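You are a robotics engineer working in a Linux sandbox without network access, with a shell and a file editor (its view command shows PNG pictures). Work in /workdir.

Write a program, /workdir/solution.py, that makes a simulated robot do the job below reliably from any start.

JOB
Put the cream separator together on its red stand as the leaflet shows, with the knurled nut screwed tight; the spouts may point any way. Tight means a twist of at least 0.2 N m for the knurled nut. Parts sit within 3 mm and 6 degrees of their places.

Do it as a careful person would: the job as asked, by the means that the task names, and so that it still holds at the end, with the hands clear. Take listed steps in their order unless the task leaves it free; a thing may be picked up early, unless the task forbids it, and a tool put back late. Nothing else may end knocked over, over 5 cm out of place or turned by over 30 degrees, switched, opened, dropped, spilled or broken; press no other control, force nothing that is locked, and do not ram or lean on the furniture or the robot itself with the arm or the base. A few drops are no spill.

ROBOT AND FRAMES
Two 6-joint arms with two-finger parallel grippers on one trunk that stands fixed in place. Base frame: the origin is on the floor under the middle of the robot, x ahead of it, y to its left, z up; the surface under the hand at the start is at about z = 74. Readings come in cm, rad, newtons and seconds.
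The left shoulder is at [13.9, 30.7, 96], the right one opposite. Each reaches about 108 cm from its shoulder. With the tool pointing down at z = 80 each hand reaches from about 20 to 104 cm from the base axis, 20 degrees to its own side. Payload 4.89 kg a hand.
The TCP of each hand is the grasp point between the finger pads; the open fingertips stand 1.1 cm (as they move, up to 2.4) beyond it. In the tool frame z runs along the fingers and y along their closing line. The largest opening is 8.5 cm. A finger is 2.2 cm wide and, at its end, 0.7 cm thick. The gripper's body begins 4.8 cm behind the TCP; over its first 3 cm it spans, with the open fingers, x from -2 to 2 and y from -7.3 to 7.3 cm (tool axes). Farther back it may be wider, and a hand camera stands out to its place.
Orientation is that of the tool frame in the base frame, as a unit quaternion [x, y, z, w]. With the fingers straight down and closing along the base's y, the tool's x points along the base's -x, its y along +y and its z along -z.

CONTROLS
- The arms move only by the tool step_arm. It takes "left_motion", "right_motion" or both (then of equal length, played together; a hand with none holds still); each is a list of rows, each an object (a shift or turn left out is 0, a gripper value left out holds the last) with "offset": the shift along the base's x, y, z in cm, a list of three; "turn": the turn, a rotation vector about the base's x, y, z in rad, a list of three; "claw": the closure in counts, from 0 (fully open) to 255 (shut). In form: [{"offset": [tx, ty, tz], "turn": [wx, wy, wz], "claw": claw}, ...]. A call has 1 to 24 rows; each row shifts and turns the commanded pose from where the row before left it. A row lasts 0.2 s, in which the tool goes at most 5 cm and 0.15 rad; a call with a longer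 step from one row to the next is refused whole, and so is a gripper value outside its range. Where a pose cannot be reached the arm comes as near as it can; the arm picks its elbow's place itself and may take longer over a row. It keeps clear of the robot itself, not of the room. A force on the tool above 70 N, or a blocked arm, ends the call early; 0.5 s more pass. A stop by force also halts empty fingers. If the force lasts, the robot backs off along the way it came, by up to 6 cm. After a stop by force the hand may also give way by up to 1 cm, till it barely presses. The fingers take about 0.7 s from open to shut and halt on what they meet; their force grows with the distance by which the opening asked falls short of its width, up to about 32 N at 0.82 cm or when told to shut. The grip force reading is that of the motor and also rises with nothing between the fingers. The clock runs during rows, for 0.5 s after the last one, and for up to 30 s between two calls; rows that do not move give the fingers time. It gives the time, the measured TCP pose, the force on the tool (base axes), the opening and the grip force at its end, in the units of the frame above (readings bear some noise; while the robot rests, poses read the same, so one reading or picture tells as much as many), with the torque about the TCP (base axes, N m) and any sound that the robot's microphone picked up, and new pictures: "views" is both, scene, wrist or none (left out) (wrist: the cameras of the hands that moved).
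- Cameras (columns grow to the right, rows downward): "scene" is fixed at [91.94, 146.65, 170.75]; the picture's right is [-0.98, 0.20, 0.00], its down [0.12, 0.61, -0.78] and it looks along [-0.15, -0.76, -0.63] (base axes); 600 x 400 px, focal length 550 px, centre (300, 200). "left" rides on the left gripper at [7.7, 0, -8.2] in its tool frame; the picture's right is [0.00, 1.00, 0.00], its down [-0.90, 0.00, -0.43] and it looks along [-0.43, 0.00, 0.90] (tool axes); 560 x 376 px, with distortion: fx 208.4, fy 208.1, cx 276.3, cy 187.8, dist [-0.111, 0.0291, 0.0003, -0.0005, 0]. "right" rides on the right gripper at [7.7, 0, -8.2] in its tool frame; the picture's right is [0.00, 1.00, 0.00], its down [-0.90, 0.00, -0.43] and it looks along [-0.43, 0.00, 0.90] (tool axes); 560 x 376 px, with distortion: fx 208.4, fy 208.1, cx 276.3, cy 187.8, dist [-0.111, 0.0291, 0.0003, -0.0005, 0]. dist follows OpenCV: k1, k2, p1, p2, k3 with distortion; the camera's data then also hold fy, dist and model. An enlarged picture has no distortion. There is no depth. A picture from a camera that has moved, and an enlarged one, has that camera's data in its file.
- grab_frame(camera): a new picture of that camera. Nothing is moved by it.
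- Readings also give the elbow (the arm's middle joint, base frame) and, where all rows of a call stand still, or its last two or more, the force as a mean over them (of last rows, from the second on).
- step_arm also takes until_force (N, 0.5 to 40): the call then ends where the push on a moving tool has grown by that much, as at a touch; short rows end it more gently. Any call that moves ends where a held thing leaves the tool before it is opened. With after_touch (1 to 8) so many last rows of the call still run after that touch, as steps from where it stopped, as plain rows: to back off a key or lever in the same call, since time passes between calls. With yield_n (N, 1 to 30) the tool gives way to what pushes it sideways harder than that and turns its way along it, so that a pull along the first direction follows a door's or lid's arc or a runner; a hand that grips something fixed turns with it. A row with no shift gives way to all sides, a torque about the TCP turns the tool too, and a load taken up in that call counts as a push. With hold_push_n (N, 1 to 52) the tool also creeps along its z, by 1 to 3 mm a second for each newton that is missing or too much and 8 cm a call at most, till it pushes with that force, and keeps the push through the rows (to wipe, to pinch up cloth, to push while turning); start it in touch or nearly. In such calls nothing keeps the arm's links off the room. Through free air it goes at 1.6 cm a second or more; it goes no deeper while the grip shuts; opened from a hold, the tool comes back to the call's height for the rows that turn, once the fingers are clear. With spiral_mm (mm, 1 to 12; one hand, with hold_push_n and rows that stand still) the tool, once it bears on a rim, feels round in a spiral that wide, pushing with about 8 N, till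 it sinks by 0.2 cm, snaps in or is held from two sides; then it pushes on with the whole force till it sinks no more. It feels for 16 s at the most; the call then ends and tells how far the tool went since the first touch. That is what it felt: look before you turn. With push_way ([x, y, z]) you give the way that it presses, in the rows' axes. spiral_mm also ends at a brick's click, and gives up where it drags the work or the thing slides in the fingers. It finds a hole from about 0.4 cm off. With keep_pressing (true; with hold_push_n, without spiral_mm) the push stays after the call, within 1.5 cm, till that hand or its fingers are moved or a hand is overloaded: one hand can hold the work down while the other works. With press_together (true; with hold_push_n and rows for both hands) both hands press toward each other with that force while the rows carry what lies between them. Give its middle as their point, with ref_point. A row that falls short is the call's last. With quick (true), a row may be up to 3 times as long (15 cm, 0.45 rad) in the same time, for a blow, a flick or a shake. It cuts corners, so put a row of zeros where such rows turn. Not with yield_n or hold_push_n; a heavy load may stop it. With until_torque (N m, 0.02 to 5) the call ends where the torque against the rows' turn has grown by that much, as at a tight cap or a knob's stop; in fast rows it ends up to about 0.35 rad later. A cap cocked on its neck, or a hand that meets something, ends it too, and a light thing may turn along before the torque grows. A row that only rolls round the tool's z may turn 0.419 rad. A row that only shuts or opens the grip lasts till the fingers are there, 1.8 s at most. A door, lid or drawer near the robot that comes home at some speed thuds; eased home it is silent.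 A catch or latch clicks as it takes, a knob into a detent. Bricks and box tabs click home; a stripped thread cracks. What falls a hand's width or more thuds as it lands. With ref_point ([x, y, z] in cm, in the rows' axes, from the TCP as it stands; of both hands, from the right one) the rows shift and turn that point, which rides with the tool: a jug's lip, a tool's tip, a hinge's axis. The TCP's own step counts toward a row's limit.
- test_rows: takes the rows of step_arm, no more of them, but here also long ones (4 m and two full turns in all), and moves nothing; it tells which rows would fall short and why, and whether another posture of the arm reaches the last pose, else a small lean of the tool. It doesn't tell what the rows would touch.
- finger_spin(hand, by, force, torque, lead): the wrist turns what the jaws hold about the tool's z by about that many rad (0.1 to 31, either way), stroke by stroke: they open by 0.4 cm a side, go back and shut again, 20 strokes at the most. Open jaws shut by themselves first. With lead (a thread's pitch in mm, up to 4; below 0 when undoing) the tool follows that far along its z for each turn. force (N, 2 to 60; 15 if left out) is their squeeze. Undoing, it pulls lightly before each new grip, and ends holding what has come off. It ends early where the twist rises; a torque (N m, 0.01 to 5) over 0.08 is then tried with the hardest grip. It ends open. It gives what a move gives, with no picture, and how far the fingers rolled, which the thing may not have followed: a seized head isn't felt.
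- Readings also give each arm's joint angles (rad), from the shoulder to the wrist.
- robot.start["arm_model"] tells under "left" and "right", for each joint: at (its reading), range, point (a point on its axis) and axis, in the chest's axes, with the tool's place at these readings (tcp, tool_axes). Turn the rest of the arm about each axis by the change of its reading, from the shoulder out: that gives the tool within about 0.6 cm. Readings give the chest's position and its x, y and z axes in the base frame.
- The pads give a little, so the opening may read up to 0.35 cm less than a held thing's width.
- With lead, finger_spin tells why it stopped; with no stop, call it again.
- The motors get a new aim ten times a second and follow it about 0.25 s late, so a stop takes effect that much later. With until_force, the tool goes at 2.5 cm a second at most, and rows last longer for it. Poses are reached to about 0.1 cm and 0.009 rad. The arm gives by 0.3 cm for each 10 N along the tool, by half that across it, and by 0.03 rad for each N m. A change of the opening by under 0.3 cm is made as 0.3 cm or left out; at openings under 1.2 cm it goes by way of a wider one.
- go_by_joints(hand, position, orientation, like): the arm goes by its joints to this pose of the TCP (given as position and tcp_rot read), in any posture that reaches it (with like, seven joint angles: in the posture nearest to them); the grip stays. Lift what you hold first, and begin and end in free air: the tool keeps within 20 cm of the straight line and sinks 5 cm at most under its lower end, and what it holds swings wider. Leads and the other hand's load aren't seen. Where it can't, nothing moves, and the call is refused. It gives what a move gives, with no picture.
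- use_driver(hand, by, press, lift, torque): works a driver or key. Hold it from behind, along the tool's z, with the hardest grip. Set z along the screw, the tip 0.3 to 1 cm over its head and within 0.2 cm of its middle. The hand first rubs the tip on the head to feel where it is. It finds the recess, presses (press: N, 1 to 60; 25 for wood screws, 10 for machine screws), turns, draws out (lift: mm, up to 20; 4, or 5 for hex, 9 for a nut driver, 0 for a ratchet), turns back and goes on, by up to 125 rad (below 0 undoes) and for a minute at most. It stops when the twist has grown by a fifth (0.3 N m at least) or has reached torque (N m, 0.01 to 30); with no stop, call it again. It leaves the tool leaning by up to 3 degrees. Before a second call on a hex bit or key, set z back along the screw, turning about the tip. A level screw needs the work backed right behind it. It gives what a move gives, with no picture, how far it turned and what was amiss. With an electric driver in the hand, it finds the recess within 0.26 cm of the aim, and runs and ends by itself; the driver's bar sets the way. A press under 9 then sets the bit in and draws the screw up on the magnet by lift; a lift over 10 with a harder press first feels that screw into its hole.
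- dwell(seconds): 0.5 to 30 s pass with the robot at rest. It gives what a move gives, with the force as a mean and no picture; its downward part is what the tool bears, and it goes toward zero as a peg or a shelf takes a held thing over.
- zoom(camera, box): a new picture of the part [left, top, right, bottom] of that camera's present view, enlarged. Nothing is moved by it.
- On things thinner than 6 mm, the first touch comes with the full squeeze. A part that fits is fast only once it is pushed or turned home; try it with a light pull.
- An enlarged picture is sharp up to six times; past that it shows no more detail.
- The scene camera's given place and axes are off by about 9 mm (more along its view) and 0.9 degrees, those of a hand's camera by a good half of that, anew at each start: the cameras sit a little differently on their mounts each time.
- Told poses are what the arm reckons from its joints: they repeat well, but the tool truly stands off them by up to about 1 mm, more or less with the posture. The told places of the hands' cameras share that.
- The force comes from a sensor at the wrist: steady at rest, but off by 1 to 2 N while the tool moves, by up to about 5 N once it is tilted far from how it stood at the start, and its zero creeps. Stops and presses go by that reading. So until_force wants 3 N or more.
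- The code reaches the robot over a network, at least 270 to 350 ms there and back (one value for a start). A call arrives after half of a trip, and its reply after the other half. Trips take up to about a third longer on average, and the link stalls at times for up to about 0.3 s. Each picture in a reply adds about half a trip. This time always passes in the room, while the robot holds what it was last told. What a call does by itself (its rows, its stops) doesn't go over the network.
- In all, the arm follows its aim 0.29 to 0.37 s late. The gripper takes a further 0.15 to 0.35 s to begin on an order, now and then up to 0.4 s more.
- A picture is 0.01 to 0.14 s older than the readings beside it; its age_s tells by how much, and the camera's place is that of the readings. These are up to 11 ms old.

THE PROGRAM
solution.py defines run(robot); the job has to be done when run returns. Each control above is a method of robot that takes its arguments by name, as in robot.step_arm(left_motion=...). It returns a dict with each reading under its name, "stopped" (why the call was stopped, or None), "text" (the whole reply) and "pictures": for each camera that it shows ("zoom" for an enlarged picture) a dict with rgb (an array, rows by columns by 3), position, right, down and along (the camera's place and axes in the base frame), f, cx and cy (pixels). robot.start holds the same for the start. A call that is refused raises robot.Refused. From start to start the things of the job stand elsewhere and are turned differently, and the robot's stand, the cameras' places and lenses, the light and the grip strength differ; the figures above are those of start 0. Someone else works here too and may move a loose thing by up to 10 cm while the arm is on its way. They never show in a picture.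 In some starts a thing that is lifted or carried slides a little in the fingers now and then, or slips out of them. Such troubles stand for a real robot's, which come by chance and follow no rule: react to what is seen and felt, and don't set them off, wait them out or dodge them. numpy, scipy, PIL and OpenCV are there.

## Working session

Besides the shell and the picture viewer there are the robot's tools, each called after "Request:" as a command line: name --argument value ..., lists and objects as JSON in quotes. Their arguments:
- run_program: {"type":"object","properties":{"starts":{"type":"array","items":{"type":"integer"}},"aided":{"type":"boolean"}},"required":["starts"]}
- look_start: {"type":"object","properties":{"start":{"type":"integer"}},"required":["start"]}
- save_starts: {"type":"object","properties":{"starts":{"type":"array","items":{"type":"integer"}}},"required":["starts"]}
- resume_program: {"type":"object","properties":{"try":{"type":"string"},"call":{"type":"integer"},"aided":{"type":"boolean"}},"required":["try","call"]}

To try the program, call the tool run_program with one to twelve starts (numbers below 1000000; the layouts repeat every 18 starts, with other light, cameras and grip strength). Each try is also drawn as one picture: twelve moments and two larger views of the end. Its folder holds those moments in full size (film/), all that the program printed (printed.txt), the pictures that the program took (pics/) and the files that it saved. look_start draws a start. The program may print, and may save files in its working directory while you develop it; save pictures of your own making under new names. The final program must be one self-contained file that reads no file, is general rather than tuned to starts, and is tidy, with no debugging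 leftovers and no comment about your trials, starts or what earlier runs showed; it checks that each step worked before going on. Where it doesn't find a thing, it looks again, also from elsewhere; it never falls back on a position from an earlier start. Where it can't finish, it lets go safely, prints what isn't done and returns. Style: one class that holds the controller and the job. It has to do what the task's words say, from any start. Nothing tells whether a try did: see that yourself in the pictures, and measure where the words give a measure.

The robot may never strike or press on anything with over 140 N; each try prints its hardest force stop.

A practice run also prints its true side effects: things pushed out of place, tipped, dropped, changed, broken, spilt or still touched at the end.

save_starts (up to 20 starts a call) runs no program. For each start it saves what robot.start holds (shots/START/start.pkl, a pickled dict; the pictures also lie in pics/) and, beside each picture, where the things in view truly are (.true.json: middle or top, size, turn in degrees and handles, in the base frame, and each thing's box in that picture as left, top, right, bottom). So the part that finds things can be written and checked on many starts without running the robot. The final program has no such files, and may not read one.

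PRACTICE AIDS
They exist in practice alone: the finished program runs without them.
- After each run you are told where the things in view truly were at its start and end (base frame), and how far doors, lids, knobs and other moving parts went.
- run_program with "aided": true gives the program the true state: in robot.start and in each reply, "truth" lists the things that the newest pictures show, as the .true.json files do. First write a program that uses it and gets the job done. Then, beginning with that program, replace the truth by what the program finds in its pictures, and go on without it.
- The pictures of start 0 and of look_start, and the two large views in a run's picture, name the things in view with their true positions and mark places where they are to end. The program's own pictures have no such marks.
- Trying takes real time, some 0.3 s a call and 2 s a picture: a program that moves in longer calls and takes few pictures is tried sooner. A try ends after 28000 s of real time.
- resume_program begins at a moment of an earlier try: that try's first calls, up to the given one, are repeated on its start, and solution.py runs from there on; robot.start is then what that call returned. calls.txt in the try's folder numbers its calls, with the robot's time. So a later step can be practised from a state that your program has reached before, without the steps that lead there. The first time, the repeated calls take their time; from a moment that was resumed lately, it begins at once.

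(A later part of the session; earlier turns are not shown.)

```bash
cd /workdir && cat src/b_vision.py
```

```text
    # ------------------------------------------------------------------ pictures

    def tool(self, hand=None):
        hand = hand or self.hand
        return frame(self.state[hand + '_position'],
                     Rotation.from_quat(self.state[hand + '_tcp_rot']).as_matrix())

    def gap(self, hand=None):
        return self.state[(hand or self.hand) + '_finger_gap']

    def view_of(self, picture, camera):
        """A picture with its camera's data and the boxes of the fingers that hide part of it."""
        boxes = []
        if camera != 'scene':
            half = self.gap(camera) / 2
            tip = fingertip(2 * half)
            for side in (1, -1):
                for x, inner, outer, back, end in ((1.25, half - .12, half + 1, 4, -.15),
                                                   (1.55, half - .12, half + 2.2, 7, 2.9),
                                                   (2.1, 0, half + 4, 11, 4.9)):
                    boxes.append((self.tool(camera), (-x, side * inner, tip - back), (x, side * outer, tip - end)))
        axes = np.array([picture['right'], picture['down'], picture['along']]).T
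        return SimpleNamespace(rgb=picture['rgb'], place=frame(picture['position'], axes), camera=camera,
                               focal=np.array([picture['f'], picture.get('fy', picture['f'])]),
                               centre=np.array([picture['cx'], picture['cy']]),
                               dist=picture.get('dist', (0, 0)), boxes=boxes, mask=1, fields={})

    def eye(self, view):
        """The frame of a view's camera, corrected for how the working hand's camera truly sits."""
        if view.camera != self.hand:
            return view.place
        return view.place @ frame(self.mount_error[:3], spin(self.mount_error[3:]))

    def project(self, view, points):
        eye = self.eye(view)
        local = (points - eye[:3, 3]) @ eye[:3, :3]
        flat = local[..., :2] / np.maximum(local[..., 2:], .01)
        square = np.minimum(np.square(flat).sum(-1, keepdims=True), 9)
        return view.centre + view.focal * flat * (1 + view.dist[0] * square + view.dist[1] * square ** 2)

    def zoom(self, box):
        reply = self.robot.zoom(camera=self.hand, box=[int(round(edge)) for edge in box])
        return self.view_of(reply['pictures']['zoom'], self.hand)

    def wide_view(self):
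        return self.view_of(self.robot.grab_frame(camera=self.hand)['pictures'][self.hand], self.hand)

    def close_view(self, kind, pose):
        """An enlarged picture of the place where a part is thought to be."""
        lens = self.view_of(self.robot.start['pictures'][self.hand], self.hand)
        start = frame(self.robot.start[self.hand + '_position'],
                      Rotation.from_quat(self.robot.start[self.hand + '_tcp_rot']).as_matrix())
        lens.place = self.tool() @ np.linalg.inv(start) @ lens.place
        angles = np.arange(12) * np.pi / 6
        points = np.vstack([circle(r + 1.5, z, angles) for r, z in PARTS[kind]['outline']])
        size = np.array(lens.rgb.shape[1::-1])
        pixels = np.clip(self.project(lens, carry(pose, points)), 0, size)
        half = size * max(np.max(np.ptp(pixels, axis=0) / size), 1 / 6) / 2
        middle = np.clip((pixels.min(0) + pixels.max(0)) / 2, half, size - half)
        return self.zoom([*(middle - half), *(middle + half)])

    @staticmethod
    def edge_field(rgb, blur):
        """Per pixel, the gradient's doubled direction and its energy, scaled so that faint edges have 1."""
        image = cv2.GaussianBlur(np.sqrt(rgb.astype(np.float32) + 8), (0, 0), blur)
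        dx, dy = (cv2.Sobel(image, -1, *order) * (.6 * blur) for order in ((1, 0), (0, 1)))
        xx, yy, xy = (cv2.transform(product, np.ones((1, 3))) for product in (dx * dx, dy * dy, dx * dy))
        return np.dstack([xx - yy, 2 * xy, xx + yy])

    def edges_at(self, view, pixels, normals, blur):
        """How well edges at these pixels agree with these normals (-1 to 1), and how strong they are."""
        if blur not in view.fields:
            view.fields[blur] = self.edge_field(view.rgb, blur) * view.mask
        spots = np.clip(pixels, -9, 9999).astype(np.float32)
        values = cv2.remap(view.fields[blur], spots, None, cv2.INTER_LINEAR)
        x, y = normals[..., 0], normals[..., 1]
        across = values[..., 0] * (x * x - y * y) + values[..., 1] * 2 * x * y
        return across / (values[..., 2] + 1), across + values[..., 2]

    @staticmethod
    def section(kind):
        """A part's section as a mask of 50 pixels per cm, a little shrunk."""
        mask = np.zeros((600, 600), np.uint8)
        cv2.fillPoly(mask, [np.int32(np.round(np.array(PARTS[kind]['outline']) * 50))], 1)
        return cv2.erode(mask, np.ones((5, 5), np.uint8)) > 0

    def in_sight(self, view, points, bodies=()):
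        """Which points lie in the picture, hidden by neither fingers, leaflet nor these (kind, frame)."""
        pixels = self.project(view, points)
        seen = ((pixels > 3) & (pixels < np.array(view.rgb.shape[1::-1]) - 4)).all(-1)
        eye = self.eye(view)[None, :3, 3]
        boxes = list(view.boxes)
        if self.leaflet is not None:
            sheet = self.leaflet @ frame([0, 0, 0], spin([-np.arctan2(*LEAFLET[1:]), 0, 0]))
            boxes.append((sheet, (-LEAFLET[0], 0, 0), (LEAFLET[0], 1, np.hypot(*LEAFLET[1:]))))
        for place, *corners in boxes:
            back = np.linalg.inv(place)
            origin = carry(back, eye)
            reach = (np.array(corners)[:, None] - origin) / (carry(back, points) - origin + 1e-9)
            enter, leave = reach.min(0).max(-1), reach.max(0).min(-1)
            seen &= (enter > leave) | (enter > 1) | (leave < 0)
        for kind, place in bodies:
            back = np.linalg.inv(place)
            local, origin = carry(back, points)[:, None], carry(back, eye)[0]
            levels = np.arange(.05, extent(kind)[1], .1)
            share = (levels - local[..., 2]) / (origin[2] - local[..., 2])
            radii = norm(local[..., :2] + share[..., None] * (origin[:2] - local[..., :2]))
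            solid = self.sections[kind][np.int32(levels * 50), np.int32(np.minimum(radii * 50, 599))]
            seen &= ~(solid & (share > 0)).any(1)
        return seen

    def normals(self, view, points, tangents):
        along = unit(self.project(view, points + .01 * tangents) - self.project(view, points))
        return along[..., ::-1] * (1, -1)

    def contour(self, kind, pose, view, others=()):
        """The points of a part's rims and side lines that a view sees (in its frame), and their normals."""
        part, points, tangents = PARTS[kind], [], []
        x, y, z = carry(np.linalg.inv(pose), self.eye(view)[None, :3, 3])[0]
        from_side = 'side_rims' in part and np.hypot(x, y) > 1.5 * abs(z - extent(kind)[1])
        for radius, height in part['side_rims' if from_side else 'rims']:
            angles = np.linspace(0, 2 * np.pi, int(40 * np.sqrt(radius)), endpoint=False)
            points.append(circle(radius, height, angles))
            tangents.append(circle(1, 0, angles + np.pi / 2))
        for (radius, low), (next_radius, high) in zip(part['outline'], part['outline'][1:]):
            if radius == next_radius < .8 * np.hypot(x, y) and high - low > 1:
                for side in (1, -1):
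                    angle = np.arctan2(y, x) + side * np.arccos(radius / np.hypot(x, y))
                    points.append(circle(radius, np.arange(low + .2, high - .1, .3), angle))
                    tangents.append(np.tile(UP, (len(points[-1]), 1)))
        points, tangents = np.vstack(points), np.vstack(tangents)
        seen = self.in_sight(view, carry(pose, points), [(kind, pose), *others])
        return points[seen], self.normals(view, carry(pose, points[seen]), tangents[seen] @ pose[:3, :3].T)

    def match(self, kind, pose, view, width, others=()):
        """Contour points, the edge pixels found within this many pixels of them, and their normals."""
        points, normals = self.contour(kind, pose, view, others)
        if len(points) == 0:
            return points, normals, normals
        steps = np.arange(-width, width + .01, .25)
        line = self.project(view, carry(pose, points))[:, None] + normals[:, None] * steps[:, None]
        agreement, strength = self.edges_at(view, line, normals[:, None], 1.)
        peak = np.zeros(strength.shape, bool)
        peak[:, 1:-1] = (strength[:, 1:-1] >= strength[:, :-2]) & (strength[:, 1:-1] > strength[:, 2:])
        worth = peak * (agreement > .3) * np.abs(strength) ** .25 * np.exp(-(steps / width) ** 2)
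        found = worth.max(1) > 0
        return points[found], line[np.arange(len(line)), worth.argmax(1)][found], normals[found]

    def misfit(self, pose, views, matches):
        """Distances in pixels between contour and edges, softened for outliers and weighed as 25 readings."""
        misses = np.concatenate([((self.project(view, carry(pose, points)) - pixels) * normals).sum(-1)
                                 for view, (points, pixels, normals) in zip(views, matches)]) / .6
        return np.sign(misses) * np.sqrt(np.log1p(misses ** 2) * 25 * len(views) / max(len(misses), 50))

    def agreement(self, kind, poses, views, blur, thin, others=()):
        """From -1 to 1, how well a part's contour lies on edges, for frames near the first one."""
        total, count = np.zeros(len(poses)), 0
        for view in views:
            points, normals = (array[::thin] for array in self.contour(kind, poses[0], view, others))
            if len(points):
                total += self.edges_at(view, self.project(view, carry(poses, points)), normals, blur)[0].sum(1)
                count += len(points)
        return total / max(count, 60 / thin)

    def fit(self, kind, pose, views, spread, axes=None, others=(), tries=2500):
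        """The frame that lays a part's contour on the edges in these views, and how well (0 to 1).

        spread gives the likely shifts and turns from pose, along and about the given axes.
        """
        spread = np.array(spread) + 1e-4
        axes = frame(pose[:3, 3] + UP * extent(kind)[1] / 2) if axes is None else axes
        inner = np.linalg.inv(axes) @ pose

        def moved(change):
            change = change * spread
            return axes @ frame(change[..., :3], spin(change[..., 3:])) @ inner

        best = np.zeros((1, 6))
        for scale, blur, count in ((1, 3., tries), (.3, 2., tries // 2), (.1, 1., tries // 3)):
            noise = self.random.normal(size=(count, 6)) * self.random.choice([.4, 1, 1.6], (count, 1))
            changes = np.vstack([best, best[self.random.integers(len(best), size=count)] + scale * noise])
            worth = self.agreement(kind, moved(changes), views, blur, 2, others) - .015 * norm(changes)
            best = changes[np.argsort(-worth)[:10]]
        change = best[0]
        for width in (4, 2.5, 2):
            matches = [self.match(kind, moved(change), view, width, others) for view in views]
            change = least_squares(lambda x: np.r_[self.misfit(moved(x), views, matches), x], change,
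                                   max_nfev=12).x
        return moved(change), self.agreement(kind, moved(change[None]), views, 1., 1, others)[0]

    # ------------------------------------------------------------------ finding things

    def from_above(self, view, middle, step, cells):
        """A view redrawn on a level square round a point, rows along y, and where it is valid."""
        def grid(count):
            line = (np.arange(count) + .5 - count / 2) * step * cells / count
            return middle + np.stack(np.broadcast_arrays(line[None], line[:, None], 0), -1)
        coarse = grid(cells // 4)
        pixels = np.clip(self.project(view, coarse), -99, 9999).astype(np.float32)
        image = cv2.remap(view.rgb, cv2.resize(pixels, (cells, cells)), None, cv2.INTER_CUBIC)
        valid = np.uint8(self.in_sight(view, coarse.reshape(-1, 3)).reshape(coarse.shape[:2]))
        valid = cv2.erode(valid, np.ones((3, 3), np.uint8), borderValue=0)
        return image, cv2.resize(np.float32(valid), (cells, cells))

    def spot_stand(self, views):
        """Where the views show a red disc of the stand's size and height, and how clearly."""
        middle, step, cells = np.array([70, 0, self.table + 7.5]), .5, 320
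        distance = np.hypot(*np.mgrid[-22:23, -22:23]) * step
        disc, ring = distance < 5.6, (distance > 8) & (distance < 11)
        total = 0
        for view in views:
            image, valid = self.from_above(view, middle, step, cells)
            red, green, blue = np.moveaxis(np.float32(image), -1, 0)
            mask = valid * ((red + 4 > 2.1 * (green + 4)) & (red > 1.5 * blue) & (red > 40))
            total = total + cv2.filter2D(mask, -1, disc / disc.sum() - .5 * ring / ring.sum())
        cell = np.array(np.unravel_index(total.argmax(), total.shape))[::-1]
        return np.r_[middle[:2] + (cell + .5 - cells / 2) * step, self.table], total.max()

    def calibrate(self, views):
        """Fits the hand camera's seat and the stand's place together to several views of the stand."""
        stand = self.stack[0]
        poses = [self.fit('stand', stand.pose, [view], (1, 1, .5, 0, 0, 0)) for view in views]
        good = [(view, pose) for view, (pose, quality) in zip(views, poses) if quality > .4]
        if len(good) < 3:
            return False
        views, poses = zip(*good)
        guess = np.r_[np.zeros(6), stand.pose[:2, 3], TABLE]
        spread = np.r_[.4, .4, .4, .01, .01, .01, 9, 9, .05]
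        change = np.zeros(9)

        def apply(x):
            values = guess + x * spread
            self.mount_error, stand.pose, self.table = values[:6], frame(values[6:]), values[8]

        def residuals(x):
            apply(x)
            return np.r_[self.misfit(stand.pose, views, matches), x]

        centres = [self.project(view, carry(pose, circle(5, 8.8, np.arange(4) * np.pi / 2))) for view, pose in good]

        def rough(x):
            apply(x)
            marks = carry(stand.pose, circle(5, 8.8, np.arange(4) * np.pi / 2))
            return np.r_[np.ravel([self.project(view, marks) - pixels for view, pixels in zip(views, centres)]), x]

        change = least_squares(rough, change, loss='soft_l1').x
        for width in (4, 2.5, 2):
            apply(change)
            matches = [self.match('stand', stand.pose, view, width) for view in views]
            change = least_squares(residuals, change, max_nfev=20).x
        apply(change)
        return self.fit('stand', stand.pose, views, np.zeros(6), tries=9)[1] > .4

    def find_leaflet(self, views):
        """Finds the leaflet by its four edges. Its frame lies in the middle of its lower edge, y backward."""
        half, back, high = LEAFLET
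        corners = np.array([(-half, 0, .4), (half, 0, .4), (half, back, high), (-half, back, high), (-half, 0, .4)])
        shares = (np.arange(14)[:, None, None] + .5) / 14
        points = (corners[:-1] + shares * np.diff(corners, axis=0)).reshape(-1, 3)
        tangents = np.tile(unit(np.diff(corners, axis=0)), (14, 1))

        def frames(guesses):
            return self.stack[0].pose @ turned(guesses[:, 0]) @ frame(np.c_[guesses[:, 1:], np.zeros(len(guesses))])

        guesses = combinations(np.arange(0, 2 * np.pi, .07), np.arange(-12, 13, 3.), np.arange(8, 21, 1.5))
        for blur, scale, keep in ((3., 1, 60), (3., .5, 30), (2., .25, 10), (2., .12, 5), (1., .06, 5), (1., 0, 1)):
            places = frames(guesses)
            spots, ways = carry(places, points), tangents @ np.swapaxes(places[:, :3, :3], 1, 2)
            worth = sum(self.edges_at(view, self.project(view, spots), self.normals(view, spots, ways),
                                      blur)[0].mean(1) for view in views)
            best = np.repeat(guesses[np.argsort(-worth)[:keep]], 1500 // keep, 0)
            guesses = best + scale * self.random.normal(size=best.shape) * (.04, 2, 1)
        self.leaflet = frames(guesses[:1])[0]
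        return worth.max()

    def candidates(self, views, wanted):
        """Likely (score, kind, foot) for each wanted (kind, rest height), by voting for circles."""
        step, cells = .16, 800
        middle = np.r_[self.stack[0].pose[:2, 3], self.table + 3]
        waves = np.fft.fftfreq(cells)[None] + 1j * np.fft.fftfreq(cells)[:, None]
        rings = np.int32(np.abs(waves[:, :cells // 2 + 1]) * 4000 + .5)
        votes = {want: np.zeros((cells, cells), np.float32) for want in wanted}
        weights = {want: np.full((cells, cells), .6, np.float32) for want in wanted}
        for view in views:
            image, valid = self.from_above(view, middle, step, cells)
            field = self.edge_field(image, 1.)
            field = field[..., :2] / (field[..., 2:] + 1) * valid[..., None]
            twist = np.exp(2j * np.angle(waves[:, :cells // 2 + 1]))
            spectrum = np.fft.rfft2(field[..., 0]) * twist.real + np.fft.rfft2(field[..., 1]) * twist.imag
            eye = self.eye(view)[:3, 3] - middle
            nadir = eye[:2] / step + cells / 2 - .5
            for kind, rest in wanted:
                rims = [rim for rim in PARTS[kind]['rims'] if rim[1] > 0] + PARTS[kind].get('cues', [])
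                for radius, height in rims:
                    scale = eye[2] / (eye[2] - (rest + height - 3))
                    size = radius * scale / step
                    kernel = -jv(2, np.arange(3000) / 4000 * 2 * np.pi * size)
                    vote = np.float32(np.fft.irfft2(spectrum * kernel[rings]))
                    cover = cv2.blur(valid, (int(2 * size) | 1,) * 2)
                    share = np.sqrt(radius) / np.sqrt([r for r, _ in rims]).sum()
                    shift = np.c_[np.eye(2) / scale, nadir * (1 - 1 / scale)]
                    votes[kind, rest] += share * cv2.warpAffine(vote, shift, (cells, cells))
                    weights[kind, rest] += share * cv2.warpAffine(cover, shift, (cells, cells))
        found = []
        for kind, rest in wanted:
            worth = np.float32(votes[kind, rest] / weights[kind, rest])
            for _ in range(ORDER.count(kind) + 4):
                _, score, _, cell = cv2.minMaxLoc(worth)
                cv2.circle(worth, cell, 12, 0, -1)
                place = middle[:2] + (np.array(cell) + .5 - cells / 2) * step
                found.append((score, kind, np.r_[place, self.table + rest]))
        return sorted(found, key=lambda entry: -entry[0])

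    def colours(self, view, points, bodies=()):
        """The logarithmic colours, as in TINTS, at points of a view; not a number where it can't see."""
        pixels = np.float32(np.clip(self.project(view, points), -9, 9999))
        red, green, blue = np.log(cv2.remap(view.rgb, pixels[None], None, cv2.INTER_LINEAR)[0] + 8.).T
        return np.where(self.in_sight(view, points, bodies)[:, None], np.c_[red - green, blue - green, green], np.nan)

    def tint_match(self, kind, pose, views):
        """From 0 to 1, how well the colour at a place suits a kind of part."""
        radius, height, tint = TINTS[kind]
        angles = np.arange(24) * np.pi / 12
        around = np.r_[pose[:2, 3], self.table] + circle(extent(kind)[0] + 2, 0, angles)
        found = []
        for view in views:
            own = self.colours(view, carry(pose, circle(radius, height, angles)), [(kind, pose)] * (radius > 1))
            ground = self.colours(view, around, [(kind, pose)])
            if min(np.isfinite(own).sum(), np.isfinite(ground).sum()) > 15:
                found.append(np.nanmedian(own, 0) - np.nanmedian(ground, 0))
        if not found:
            return .5
        return np.exp(-.5 * np.square((np.mean(found, 0) - tint) / (.2, .33, .65)).sum())

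    def with_heading(self, kind, pose, views):
        """The part's frame with its x along a spout's pipe, or along the rails that bear the ring."""
        if 'pipe' in PARTS[kind]:
            height, length = PARTS[kind]['pipe']
            angles = np.arange(180) * np.pi / 90
            points = carry(pose, circle(np.linspace(6.5, length - .5, 6), height, angles[:, None]))
            ways = circle(1, 0, angles[:, None]) @ pose[:3, :3].T
            colour, edges = np.full(180, .05), np.full(180, .3)
            for view in views:
                hue = self.colours(view, points.reshape(-1, 3), [(kind, pose)])[:, :2] @ TINTS[kind][2][:2]
                hue = hue.reshape(180, -1)
                colour += np.nansum(np.clip(hue - np.fmax(np.roll(hue, 7, 0), np.roll(hue, -7, 0)), -.1, .3), 1)
                aside = .55 * unit(np.cross(ways, points - self.eye(view)[:3, 3]))
                sides = [self.edges_at(view, self.project(view, side), self.normals(view, side, ways), 1.)[0]
                         for side in (points + aside, points - aside)]
                edges += (np.minimum(*sides) * np.isfinite(hue)).sum(1)
            worth = gaussian_filter1d(np.maximum(colour, 0) * np.maximum(edges, 0), 1, mode='wrap')
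            return pose @ turned(angles[np.argmax(worth + .2 * (angles == 0))])
        if kind == 'rubber ring' and self.at_rest(kind, pose):
            inside = np.hypot(*np.mgrid[:64, :64] - 31.5) < 28
            total = np.zeros(2)
            for view in views:
                image, valid = self.from_above(view, pose[:3, 3], .1, 64)
                field = self.edge_field(image, 1.5)
                total += (field[..., :2] / (field[..., 2:] + 3) * valid[..., None])[inside].sum(0)
            return frame(pose[:3, 3]) @ turned(np.arctan2(total[1], total[0]) / 2 + np.pi / 2)
        return pose

    def crowded(self, kind, foot):
        """Whether a part here would overlap the leaflet or a thing that is known."""
        along, behind, _ = carry(np.linalg.inv(self.leaflet), foot[None])[0]
        return (abs(along) < LEAFLET[0] and 0 < behind < 25) or any(
            norm(thing.pose[:2, 3] - foot[:2]) < .85 * (extent(kind)[0] + extent(thing.kind)[0])
            for thing in self.stack[:1] + self.waiting)

    def missing(self):
        """The kinds of the parts that are neither fitted nor known to be waiting somewhere."""
        kinds = ORDER[len(self.stack) - 1:]
        for thing in self.waiting:
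            kinds.remove(thing.kind)
        return kinds

    def without_known(self, view):
        """A view in which the edges of the things that are known don't count."""
        mask = np.ones(view.rgb.shape[:2] + (1,), np.float32)
        for thing in self.stack + self.waiting:
            points = carry(thing.pose, np.vstack([circle(r, z, TURNS) for r, z in PARTS[thing.kind]['outline']]))
            if self.in_sight(view, points).any():
                corners = cv2.convexHull(np.int32(np.clip(self.project(view, points), -999, 999)))
                cv2.fillConvexPoly(mask, corners, 0)
                cv2.polylines(mask, [corners], True, 0, 5)
        return SimpleNamespace(**{**vars(view), 'mask': mask, 'fields': {}})

    def likeness(self, kind, pose, quality, views):
        """From 0 to 1, how well a fit's edges and colour together suit a kind of part."""
        return quality * (.3 + .7 * self.tint_match(kind, pose, views))

    def recognise(self, views, fallen=False):
        """Adds the missing parts that these views show upright to the waiting ones."""
        wanted = [(kind, rest) for kind in dict.fromkeys(self.missing())
                  for rest in {PARTS[kind]['rest'], 0 if fallen else PARTS[kind]['rest']}]
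        views, scored = [self.without_known(view) for view in views], []
        for vote, kind, foot in self.candidates(views, wanted):
            near = sorted((view for view in views if self.in_sight(view, foot[None] + UP * extent(kind)[1])[0]),
                          key=lambda view: norm(self.eye(view)[:2, 3] - foot[:2]) / view.focal[0])[:3]
            known_empty = any(norm(foot[:2] - place[:2]) < 1.5 for place in self.empty_places)
            if vote > .2 and near and not known_empty and not self.crowded(kind, foot):
                pose, quality = self.fit(kind, frame(foot), near, (.15, .15, 0, 0, 0, 0), tries=30)
                scored.append((self.likeness(kind, pose, quality, near), kind, pose, near))
        for score, kind, pose, near in sorted(scored, key=lambda entry: -entry[0]):
            if score > .4 and kind in self.missing() and not self.crowded(kind, pose[:3, 3]):
                self.waiting.append(SimpleNamespace(kind=kind, pose=self.with_heading(kind, pose, near)))

    def fit_fallen(self, kind, around, reach, views):
        """The best frame for a part within reach of a point, however it lies, and how well it fits.

        It is tried in each tilt that is stable on the table; discs and the ring, which may be caught
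        on their holders, also in the tilts between.
        """
        steps = np.arange(-reach, reach + .1, .4)
        spots = np.array(sorted(itertools.product(steps, steps), key=lambda spot: np.hypot(*spot)))
        spots = spots[norm(spots) < reach + .1] + around[:2]
        height, caught = extent(kind)[1], PARTS[kind]['rest'] > 1
        tilted = frame(np.zeros(3), spin(np.outer(np.radians(np.arange(181)), (0, 1, 0)))) @ frame(-UP * height / 2)
        rises = np.array([-lowest(kind, pose) for pose in tilted])
        stable = rises == minimum_filter1d(rises, 9, mode='mirror')
        guesses = []
        tilts = np.flatnonzero(stable | (caught & (np.arange(181) % 10 == 0)))
        for tilt in tilts[tilts <= (90 if kind in ('rubber ring', 'knurled nut') else 180)]:
            count = 1 + int(np.sin(np.radians(tilt)) * (28 if caught else 90))
            for heading, lift in itertools.product(np.arange(count) * 2 * np.pi / count, range(1 + caught)):
                places = np.c_[spots, np.full(len(spots), self.table + lift + rises[tilt])]
                poses = frame(places) @ turned(heading) @ tilted[tilt]
                worth = self.agreement(kind, poses, views, 2., 4)
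                guesses.append((worth.max(), poses[worth.argmax()]))
        guesses.sort(key=lambda guess: -guess[0])
        fits = [self.fit(kind, pose, views, (.3, .3, .4, .08, .08, 0), tries=900) for _, pose in guesses[:15]]
        return max(fits, key=lambda fit: self.likeness(kind, *fit, views) * (lowest(kind, fit[0]) > self.table - .5))
```

```bash
cd /workdir && cat src/c_motion.py
```

```text
    # ------------------------------------------------------------------ the arms and what is in their way

    def shoulder(self, hand):
        return np.add(self.robot.start['arm_model'][hand]['point'][0], self.robot.start['chest position'])

    def arm(self, tools, hand, gap):
        """For tool frames: balls round the arm (the fingers' first), their radii, the slack in
        reach (below 0: out of reach) and the yaw that the joints' turns add up to."""
        base = self.shoulder(hand)
        side = np.sign(base[1])
        along = tools[:, :3, 2]
        head = tools[:, :3, 3] - 24.2 * along
        distance = norm(head[:, :2] - base[:2])
        heading = (np.arctan2(head[:, 1] - base[1], head[:, 0] - base[0]) +
                   side * np.arcsin(np.minimum(13.4 / distance, 1)))
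        out, left = circle(1, 0, heading), circle(1, 0, heading + np.pi / 2)
        inward, link = -side * left, unit(np.cross(along, left))
        wrist = head - 10 * link
        forward, upward = ((wrist - base) * out).sum(1), wrist[:, 2] - base[2]
        span = np.hypot(forward, upward)
        rise = np.arctan2(upward, forward) + np.arccos(np.clip((span ** 2 + 269.6) / (85 * span), -1, 1))
        elbow = base + 42.5 * (np.cos(rise)[:, None] * out + np.sin(rise)[:, None] * UP)
        roll = np.arctan2((np.cross(link, tools[:, :3, 0]) * along).sum(1), -(link * tools[:, :3, 0]).sum(1))
        slack = np.min([80.6 - span, forward - np.interp(upward, (0, 10), (20, 12)), 20 * (2.95 - np.abs(roll)),
                        40 * (.9 - np.abs((along * left).sum(1)))], 0)
        half, tip = gap / 2, fingertip(gap)
        own = [(0, way * y, z, r) for way in (1, -1) for y, z, r in (
            (half + .4, tip - 1.1, 1.2), (half + .7, tip - 3.3, 1.5), (half + 1.3, tip - 6.2, 2.2), (4.2, -8, 2.5))]
        own += [(0, 0, -10, 4), (8.2, 0, -9.3, 2.4), (-4.2, 0, -10.3, 2.8)]
        own += [(0, 0, z, 4.3) for z in (-14.5, -19, -23, -26)]
        own = np.array(own)
        joint = wrist - 12.7 * inward
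        links = [(wrist + 5 * link, 4.3), (wrist - link, 4.3), (wrist - 6 * inward, 4.3),
                 (joint - 2 * inward, 4.2), (joint + 2 * inward, 4.2), (elbow, 6.2), (elbow + 13.8 * inward, 6.5)]
        links += [(joint + share * (elbow - joint), 4.2) for share in np.arange(.12, .9, .125)]
        links += [(base + 13.8 * inward + share * (elbow - base), 5.8) for share in (.25, .5, .75)]
        balls = np.concatenate([carry(tools, own[:, :3]), np.stack([ball for ball, _ in links], 1)], 1)
        return balls, np.r_[own[:, 3], [radius for _, radius in links]], slack, heading + roll

    def poses_of(self, tools, hand):
        upright = tools[:, :3, :3] @ DOWN
        lean = swing(upright[:, :, 2])
        twist = spin(-lean) @ upright
        yaw = np.arctan2(twist[:, 1, 0], twist[:, 0, 0])
        lean = np.einsum('nij,nj->ni', spin(-yaw[:, None] * UP), lean)
        yaw += 2 * np.pi * np.round((self.arm(tools, hand, 0)[3] - yaw) / (2 * np.pi))
        return np.c_[tools[:, :3, 3], yaw, lean[:, :2]]

    def posts(self, near, holders):
        """Upright cylinders (x, y, radius, top, may the fingers touch it) round all that stands about."""
        posts = [(70, 0, 999, self.table, bool(near))]
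        posts += [(*post, any(norm(thing.pose[:2, 3] - post[:2]) < holders for thing in near)) for post in self.holders]
        for thing in self.stack + self.waiting:
            x, y, foot = thing.pose[:3, 3]
            touch = any(thing is other for other in near)
            outline = np.array(PARTS[thing.kind]['outline'])
            radius, height = extent(thing.kind)
            posts.append((x, y, radius, foot + outline[outline[:, 0] > .6 * radius, 1].max(), touch))
            posts.append((x, y, outline[outline[:, 0] <= .6 * radius, 0].max(initial=0) * .7, foot + height, touch))
            if 'pipe' in PARTS[thing.kind]:
                height, length = PARTS[thing.kind]['pipe']
                posts += [(x, y, .75, z + .9, False)
                          for x, y, z in carry(thing.pose, circle(np.linspace(6.4, length - .5, 4), height, 0))]
        if self.leaflet is None:
            posts.append((110, 0, 82, self.table + LEAFLET[2], False))
        else:
            beside = frame(self.stack[0].pose[:3, 3], self.leaflet[:3, :3])
            crank = [(x, 7.5, 0) for x in range(-2, 10, 2)] + [(8, 9.5, 0), (8, 11.5, 0)]
            posts += [(x, y, 1.4, self.table + 10.5, False) for x, y, _ in carry(beside, np.array(crank))]
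            posts.append((*beside[:2, 3], 8.5, self.table + 1.5, False))
        return np.array(posts, float)

    @staticmethod
    def hull(kind):
        """Points round a part, in its frame."""
        radius, height = extent(kind)
        angles = np.arange(16) * np.pi / 8
        points = [circle(radius, 0, angles), circle(radius, height, angles), np.zeros((1, 3))]
        if 'pipe' in PARTS[kind]:
            height, length = PARTS[kind]['pipe']
            points.append(circle(np.linspace(7, length + .5, 4), height - .7, 0))
        return np.vstack(points)

    def clearance(self, tools, hand, gap, load=None, near=(), holders=2):
        """For each tool frame, the room round arm and load points; below 0 also when out of reach.

        Fingers and load may touch the things in near, and the holders within that distance of them.
        """
        balls, radii, slack, _ = self.arm(tools, hand, gap)
        touching = np.arange(len(radii)) < 9
        if load is not None:
            balls = np.concatenate([balls, load], 1)
            radii, touching = np.r_[radii, np.zeros(load.shape[1])], np.r_[touching, np.ones(load.shape[1], bool)]
        posts = self.posts(near, holders)
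        beside = np.hypot(balls[..., :1] - posts[:, 0], balls[..., 1:2] - posts[:, 1]) - posts[:, 2]
        above = balls[..., 2:] - posts[:, 3]
        room = np.where((beside > 0) & (above > 0), np.hypot(beside, above), np.maximum(beside, above))
        room = np.where(touching[:, None] & (posts[:, 4] > 0), 99, room).min(2)
        if self.leaflet is not None:
            half, back, high = LEAFLET
            x, y, z = np.moveaxis(carry(np.linalg.inv(self.leaflet), balls), -1, 0)
            front, top = (z * back - y * high) / np.hypot(back, high), z - high
            at_edge = (y < back) & ((y - back) * back + top * high > 0)
            across = np.where(at_edge, np.hypot(y - back, top), np.maximum(np.maximum(front, top), y - 38))
            past = np.abs(x) - half
            room = np.minimum(room, np.where((across > 0) & (past > 0), np.hypot(across, past),
                                             np.maximum(across, past)) - .5)
        other = self.helper if hand == self.hand else self.hand
        others, sizes, _, _ = self.arm(self.tool(other)[None], other, self.gap(other))
        squares = np.square(balls).sum(-1)[..., None] + np.square(others[0]).sum(-1) - 2 * balls @ others[0].T
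        room = np.minimum(room, (np.sqrt(np.abs(squares)) - sizes).min(2))
        for goal in self.unreached:
            slack[norm(carry(tools, np.eye(3) * -12) - carry(goal, np.eye(3) * -12)).max(1) < 3] = -1
        return np.where(slack < 0, slack - 9, (room - radii).min(1))

    @staticmethod
    def between(corners, pace):
        """Poses along straight stretches between these, at most this share of a full row apart."""
        poses = [corners[0][None]]
        for start, end in zip(corners, corners[1:]):
            step = end - start
            rows = max(norm(step[:3]) / 4.8, (abs(step[3]) + norm(step[4:])) / .146)
            poses.append(np.linspace(start, end, int(np.ceil(rows / pace - 1e-6)) + 1)[1:])
        return np.vstack(poses)

    def route(self, goal, hand, gap):
        """The corners of a short and clear way from where a hand is to a tool frame."""
        start, end = self.poses_of(np.stack([self.tool(hand), goal]), hand)
        load = carry(self.held.grip, self.hull(self.held.kind)) if self.held and hand == self.hand else None

        def room(poses):
            tools = tool_frames(poses)
            return self.clearance(tools, hand, gap, None if load is None else carry(tools, load))

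        def lack(way):
            """How much room is wanting along a way; less is asked near ends that have little."""
            poses = self.between(way, .4)
            wanted = [free + .3 * norm(poses[:, :3] - pose[:3]) - .1 for free, pose in zip(ends, (start, end))]
            return np.maximum(np.minimum(3, np.minimum(*wanted)) - room(poses), 0)[1:]

        ends = np.maximum(room(np.stack([start, end])), 0)
        if not lack([start, end]).any():
            return [start, end]
        aside = unit(np.cross(UP, end[:3] - start[:3]))
        levels = [min(start[2], end[2]) + 3] + [max(start[2], end[2]) + more for more in (0, 4, 9, 15, 22, 30)]
        ways = []
        for level, draw, bend in itertools.product(levels, (0, 7, 16), (0, 10, -10, 22, -22)):
            first, last = start.copy(), end.copy()
            for corner in (first, last):
                home = self.shoulder(hand)[:2] - corner[:2]
                corner[:2] += unit(home) * np.clip(norm(home) - 70, 0, draw)
                corner[2] = max(corner[2], level)
            ways.append(np.array([start, first, (first + last) / 2 + np.r_[bend * aside, 0, 0, 0], last, end]))
        ways.sort(key=lambda way: len(self.between(way, .25)) + .5 * way[:, 2].max())
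        best, least = None, np.inf
        for count in range(len(ways) + 900):
            way = ways[count] if count < len(ways) else best + np.outer(
                np.eye(5)[self.random.integers(1, 4)],
                self.random.normal(size=6) * (5, 5, 5, .3, .1, .1) * self.random.choice([.3, 1, 2]))
            cost = norm(lack(way))
            if cost < least:
                best, least = way, cost
            if least < (.3 if count > len(ways) else 1e-6):
                break
        if lack(best).max() > 2:
            raise RuntimeError('there is no clear way for the %s hand' % hand)
        return best

    # ------------------------------------------------------------------ moving

    def play(self, rows, hand=None, **options):
        """Plays rows, in as many calls as it takes. Returns why it was stopped, if it was."""
        for first in range(0, len(rows), 24):
            self.state = self.robot.step_arm(**{(hand or self.hand) + '_motion': rows[first:first + 24]}, **options)
            if self.state['stopped']:
                break
        return self.state['stopped']

    @staticmethod
    def counts(gap):
        return int(np.clip(round(255 * (1 - gap / 8.5)), 0, 255))

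    def rows_along(self, corners, pace=1.):
        tools = tool_frames(self.between(corners, pace))
        turns = tools[1:, :3, :3] @ np.swapaxes(tools[:-1, :3, :3], 1, 2)
        return [{'offset': offset.tolist(), 'turn': Rotation.from_matrix(turn).as_rotvec().tolist()}
                for offset, turn in zip(np.diff(tools[:, :3, 3], axis=0), turns)]

    def rows_to(self, goal, hand=None, pace=1.):
        hand = hand or self.hand
        return self.rows_along(self.poses_of(np.stack([self.tool(hand), goal]), hand), pace)

    @staticmethod
    def rows_by(shift, step):
        count = max(1, int(np.ceil(norm(shift) / step)))
        return [{'offset': (np.asarray(shift) / count).tolist()} for _ in range(count)]

    def travel(self, goal, hand=None, gap=None):
        """Goes through free air to a tool frame, setting empty fingers to this opening on the way."""
        hand = hand or self.hand
        for _ in range(3):
            rows = self.rows_along(self.route(goal, hand, max(gap or 0, self.gap(hand))), .7 if self.held else 1.)
            if gap is not None:
                rows = [{**(rows or [{}])[0], 'claw': self.counts(gap)}] + rows[1:] + [{}] * (4 - len(rows))
            stopped = self.play(rows, hand)
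            self.check_hold()
            miss = np.linalg.inv(goal) @ self.tool(hand)
            if norm(miss[:3, 3]) < .5 and np.trace(miss[:3, :3]) > 2.998:
                return
            if stopped:
                self.play(self.rows_by(3 * UP, 1.5), hand)
        self.unreached.append(goal)
        raise RuntimeError('the %s hand did not get where it should' % hand)

    def check_hold(self):
        """Raises when the part that should be in the fingers is gone, and notes where to look for it."""
        thing = self.held
        if thing is None or self.gap() > max(np.multiply(PARTS[thing.kind]['grip'][3], (.4, 1)) - (0, .9)):
            return
        self.held = None
        pose = self.tool() @ thing.grip
        back = (thing.pose - pose)[:3, 3] * (1, 1, 0)
        self.lost_at[thing.kind] = pose[:3, 3] + unit(back) * min(norm(back) / 2, 5)
        if norm((thing.goal - pose)[:2, 3]) < 4:
            thing.pose = frame(thing.goal[:3, 3], upright(pose))
            self.waiting.append(thing)
        raise RuntimeError('the %s slipped from the fingers' % thing.kind)

    def strain(self, room):
        """The cost of having only so much room."""
        return np.where(room < .3, 999 - room, 2 * np.square(np.maximum(3.5 - room, 0)))

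    def aim_at(self, point, distance):
        """Takes the camera to where it sees a point from about this far, clear of the shut fingers."""
        home = point[:2] - self.shoulder(self.hand)[:2]
        turns, tilts, factors = combinations((0, .6, -.6, 1.3, -1.3), np.arange(5) * .2, (1, 1.25, 1.6)).T
        poses = np.c_[np.tile(point, (len(turns), 1)), np.arctan2(home[1], home[0]) + turns, 0 * tilts, -tilts]
        tools = tool_frames(poses) @ frame(np.outer(factors * distance, (.23, 0, -1)) - (5.8, 0, 0))
        costs = np.abs(turns) + 5 * tilts + 4 * factors + self.strain(self.clearance(tools, self.hand, 0))
        self.travel(tools[np.argmin(costs)], gap=0)

    def look_at(self, point, distance=34.):
        """A wide and an enlarged view of the table round a point."""
        self.aim_at(point, distance)
        rows, columns = self.robot.start['pictures'][self.hand]['rgb'].shape[:2]
        return [self.wide_view(), self.zoom([.2 * columns, .08 * rows, .8 * columns, .68 * rows])]

    # ------------------------------------------------------------------ grips

    @staticmethod
    def grips(radius, low, high, width, tilts, flare=0.):
        """Tool frames in a part's frame that pinch it, tilted about the closing line; and those tilts."""
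        pad = combinations(np.linspace(-1.1, 1.1, 12), [0], fingertip(width) - np.linspace(0, 2.4, 13))
        found = []
        for tilt, side in itertools.product(tilts, (1, -1) if radius else (1,)):
            axes = spin([0, -tilt, 0]) @ DOWN
            x, _, z = (pad @ axes.T).T
            middle = x[z <= z.min() + high - low].mean()
            wall = frame([0, side * radius, low], spin([-side * flare, 0, 0]))
            found.append((wall @ frame([-middle, 0, -z.min()], axes), tilt))
        return [np.array(column) for column in zip(*found)]

    @staticmethod
    def pinch_of(kind, grips):
        """For tool frames in a part's frame: frames in the middle of the pinch, with y along the closing line."""
        radius, low, high, _, _ = PARTS[kind]['grip']
        across = unit(grips[:, :3, 1] * (1, 1, 0))
        side = np.sign((across * grips[:, :3, 3]).sum(1, keepdims=True))
        return frame(radius * side * across + UP * (low + high) / 2) @ turned(np.arctan2(-across[:, 0], across[:, 1]))

    def seat_of(self, kind):
        """The frame of the place where the next part belongs."""
        guide = next(thing for thing in self.stack if thing.kind == PARTS[kind]['onto'])
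        height = PARTS[kind]['seat'] + DISC_PITCH * sum(thing.kind == kind == 'skimming disc' for thing in self.stack)
        place = carry(guide.pose, UP[None] * extent(guide.kind)[1] * .8)[0, :2]
        if is_wide(kind):     # these parts have play, which must not add up
            place = (place + self.stack[0].pose[:2, 3]) / 2
        return frame([*place, self.table + height])

    def over_stand(self, pose):
        return norm(pose[:2, 3] - self.stack[0].pose[:2, 3]) < 4

    def top_at(self, pose):
        """How high the stack or the holder at a part's place reaches."""
        tops = [top for x, y, _, top in self.holders if np.hypot(x - pose[0, 3], y - pose[1, 3]) < 2]
        if self.over_stand(pose):
            tops += [thing.pose[2, 3] + extent(thing.kind)[1] for thing in self.stack]
        return max(tops + [pose[2, 3] + .5])

    def clear_of(self, pose):
        """The shift that lifts a part from this place, clear of what it sits on."""
        return UP * (self.top_at(pose) + 2.5 - pose[2, 3])

    def rise_over(self, kind, pose):
        """The shift that lifts the fingers from their grip on a part, to look at it from clear above."""
        top = max(extent(kind)[1], self.top_at(pose) - pose[2, 3] if self.over_stand(pose) else 0)
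        return UP * (top - PARTS[kind]['grip'][1] + (5.5 if 'disc' in kind else 4))

    def at_rest(self, kind, pose):
        """Whether a part stands upright and as high as it does while it waits for its turn."""
        return abs(pose[2, 3] - self.table - PARTS[kind]['rest']) < .3 and pose[2, 2] > np.cos(.08)

    def ways_to_take(self, thing):
        """Tool frames in a waiting part's frame, by tilt and by turn; their tilts; and the room they have."""
        kind, pose = thing.kind, thing.pose
        radius, low, high, width, opening = PARTS[kind]['grip']
        flare = PARTS[kind].get('flare', 0)
        if pose[2, 2] < .6:
            tilts = (-.6, -.8, -1, -1.2, .6, .8, 1, 1.2)
        elif kind == 'rubber ring':
            tilts = (-.8, .8)
        else:
            tilts = (0, -.2, -.4, -.6, -.8, .2, .4) + ((-.95, .6, .8) if radius else ())
        grips, tilts = self.grips(radius, low, high, width, tilts, flare)
        level = np.arctan2(pose[2, 1], pose[2, 0]) if pose[2, 2] < np.cos(.05) else 0
        tools = pose @ (turned(TURNS + level)[None] @ grips[:, None]).reshape(-1, 4, 4)
        near = [thing] + (self.stack if self.over_stand(pose) else [])
        if self.at_rest(kind, pose):
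            room = self.clearance(tools, self.hand, opening, near=near)
        else:
            tips = carry(tools, combinations((1.1, -1.1), (width / 2, -width / 2), [fingertip(width)]))
            tools[:, 2, 3] += np.maximum(max(lowest(kind, pose), self.table) - .1 - tips[..., 2].min(1), 0)
            room, lenient = (self.clearance(tools, self.hand, opening, near=near, holders=reach) for reach in (2, 12))
            room = np.maximum(room, np.minimum(lenient, 1 + room / 6))
        room = np.minimum(room, self.clearance(frame(self.rise_over(kind, pose)) @ tools, self.hand, opening))
        room[np.abs(np.abs(tools[:, 2, 1]) - flare) > (.35 if kind == 'rubber ring' else .08)] = -9
        return np.linalg.inv(pose) @ tools, tilts, room.reshape(len(tilts), -1)

    def plan_grip(self, thing):
        """The tool frame, in the part's frame, that suits both taking it and setting it down at its goal."""
        kind, hand, near = thing.kind, self.hand, self.stack + [thing]
        radius, _, _, width, opening = PARTS[kind]['grip']
        grips, tilts, room = self.ways_to_take(thing)
        takes, gives, over = thing.pose @ grips, thing.goal @ grips, frame(self.clear_of(thing.goal))
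        load = np.tile(carry(over @ thing.goal, self.hull(kind)[:33]), (len(gives), 1, 1))
        take_costs = self.strain(room)
        give_costs = self.strain(np.minimum(self.clearance(gives, hand, opening, near=near),
                                            self.clearance(over @ gives, hand, width, load, near))).reshape(room.shape)
        if kind == 'rubber ring' and self.at_rest(kind, thing.pose):
            rest = min((holder[:2] for holder in self.holders), key=lambda place: norm(thing.pose[:2, 3] - place))
            walls = (thing.pose @ self.pinch_of(kind, grips))[:, :2, 3]
            take_costs += 12 * np.square((walls - rest) @ thing.pose[:2, 1]).reshape(room.shape)
        take_yaws, give_yaws = (self.poses_of(tools, hand)[:, 3].reshape(room.shape) for tools in (takes, gives))
        now = self.poses_of(self.tool()[None], hand)[0, 3]
        leaning = np.where(tilts > 0, 30, 14) * np.abs(tilts) + (0 if radius else 30) * (tilts != 0)
        take_costs += 1.5 * np.abs(take_yaws - now) + leaning[:, None]
        total = take_costs + (give_costs[:, None] + 2 * np.abs(give_yaws[:, None] - take_yaws[..., None])).min(2)
        if total.min() > 900:
            self.doubt(thing, 'out of reach')
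        return grips[np.argmin(total + self.random.uniform(0, .5, room.shape))]

    def plan_seating(self, turns):
        """The tool frame that holds the part upright at its goal, turned by the best of these angles."""
        thing = self.held
        now = self.tool() @ thing.grip
        parts = frame(thing.goal[:3, 3]) @ turned(turns) @ frame([0, 0, 0], upright(now))
        tools = parts @ np.linalg.inv(thing.grip)
        room = np.minimum(*(self.clearance(lift @ tools, self.hand, PARTS[thing.kind]['grip'][4],
                                           carry(lift @ parts, self.hull(thing.kind)), self.stack + [thing])
                            for lift in (np.eye(4), frame(self.clear_of(thing.goal)))))
        yaws = self.poses_of(np.concatenate([self.tool()[None], tools]), self.hand)[:, 3]
        return tools[np.argmin(self.strain(room) + 2 * np.abs(yaws[1:] - yaws[0]))]
```

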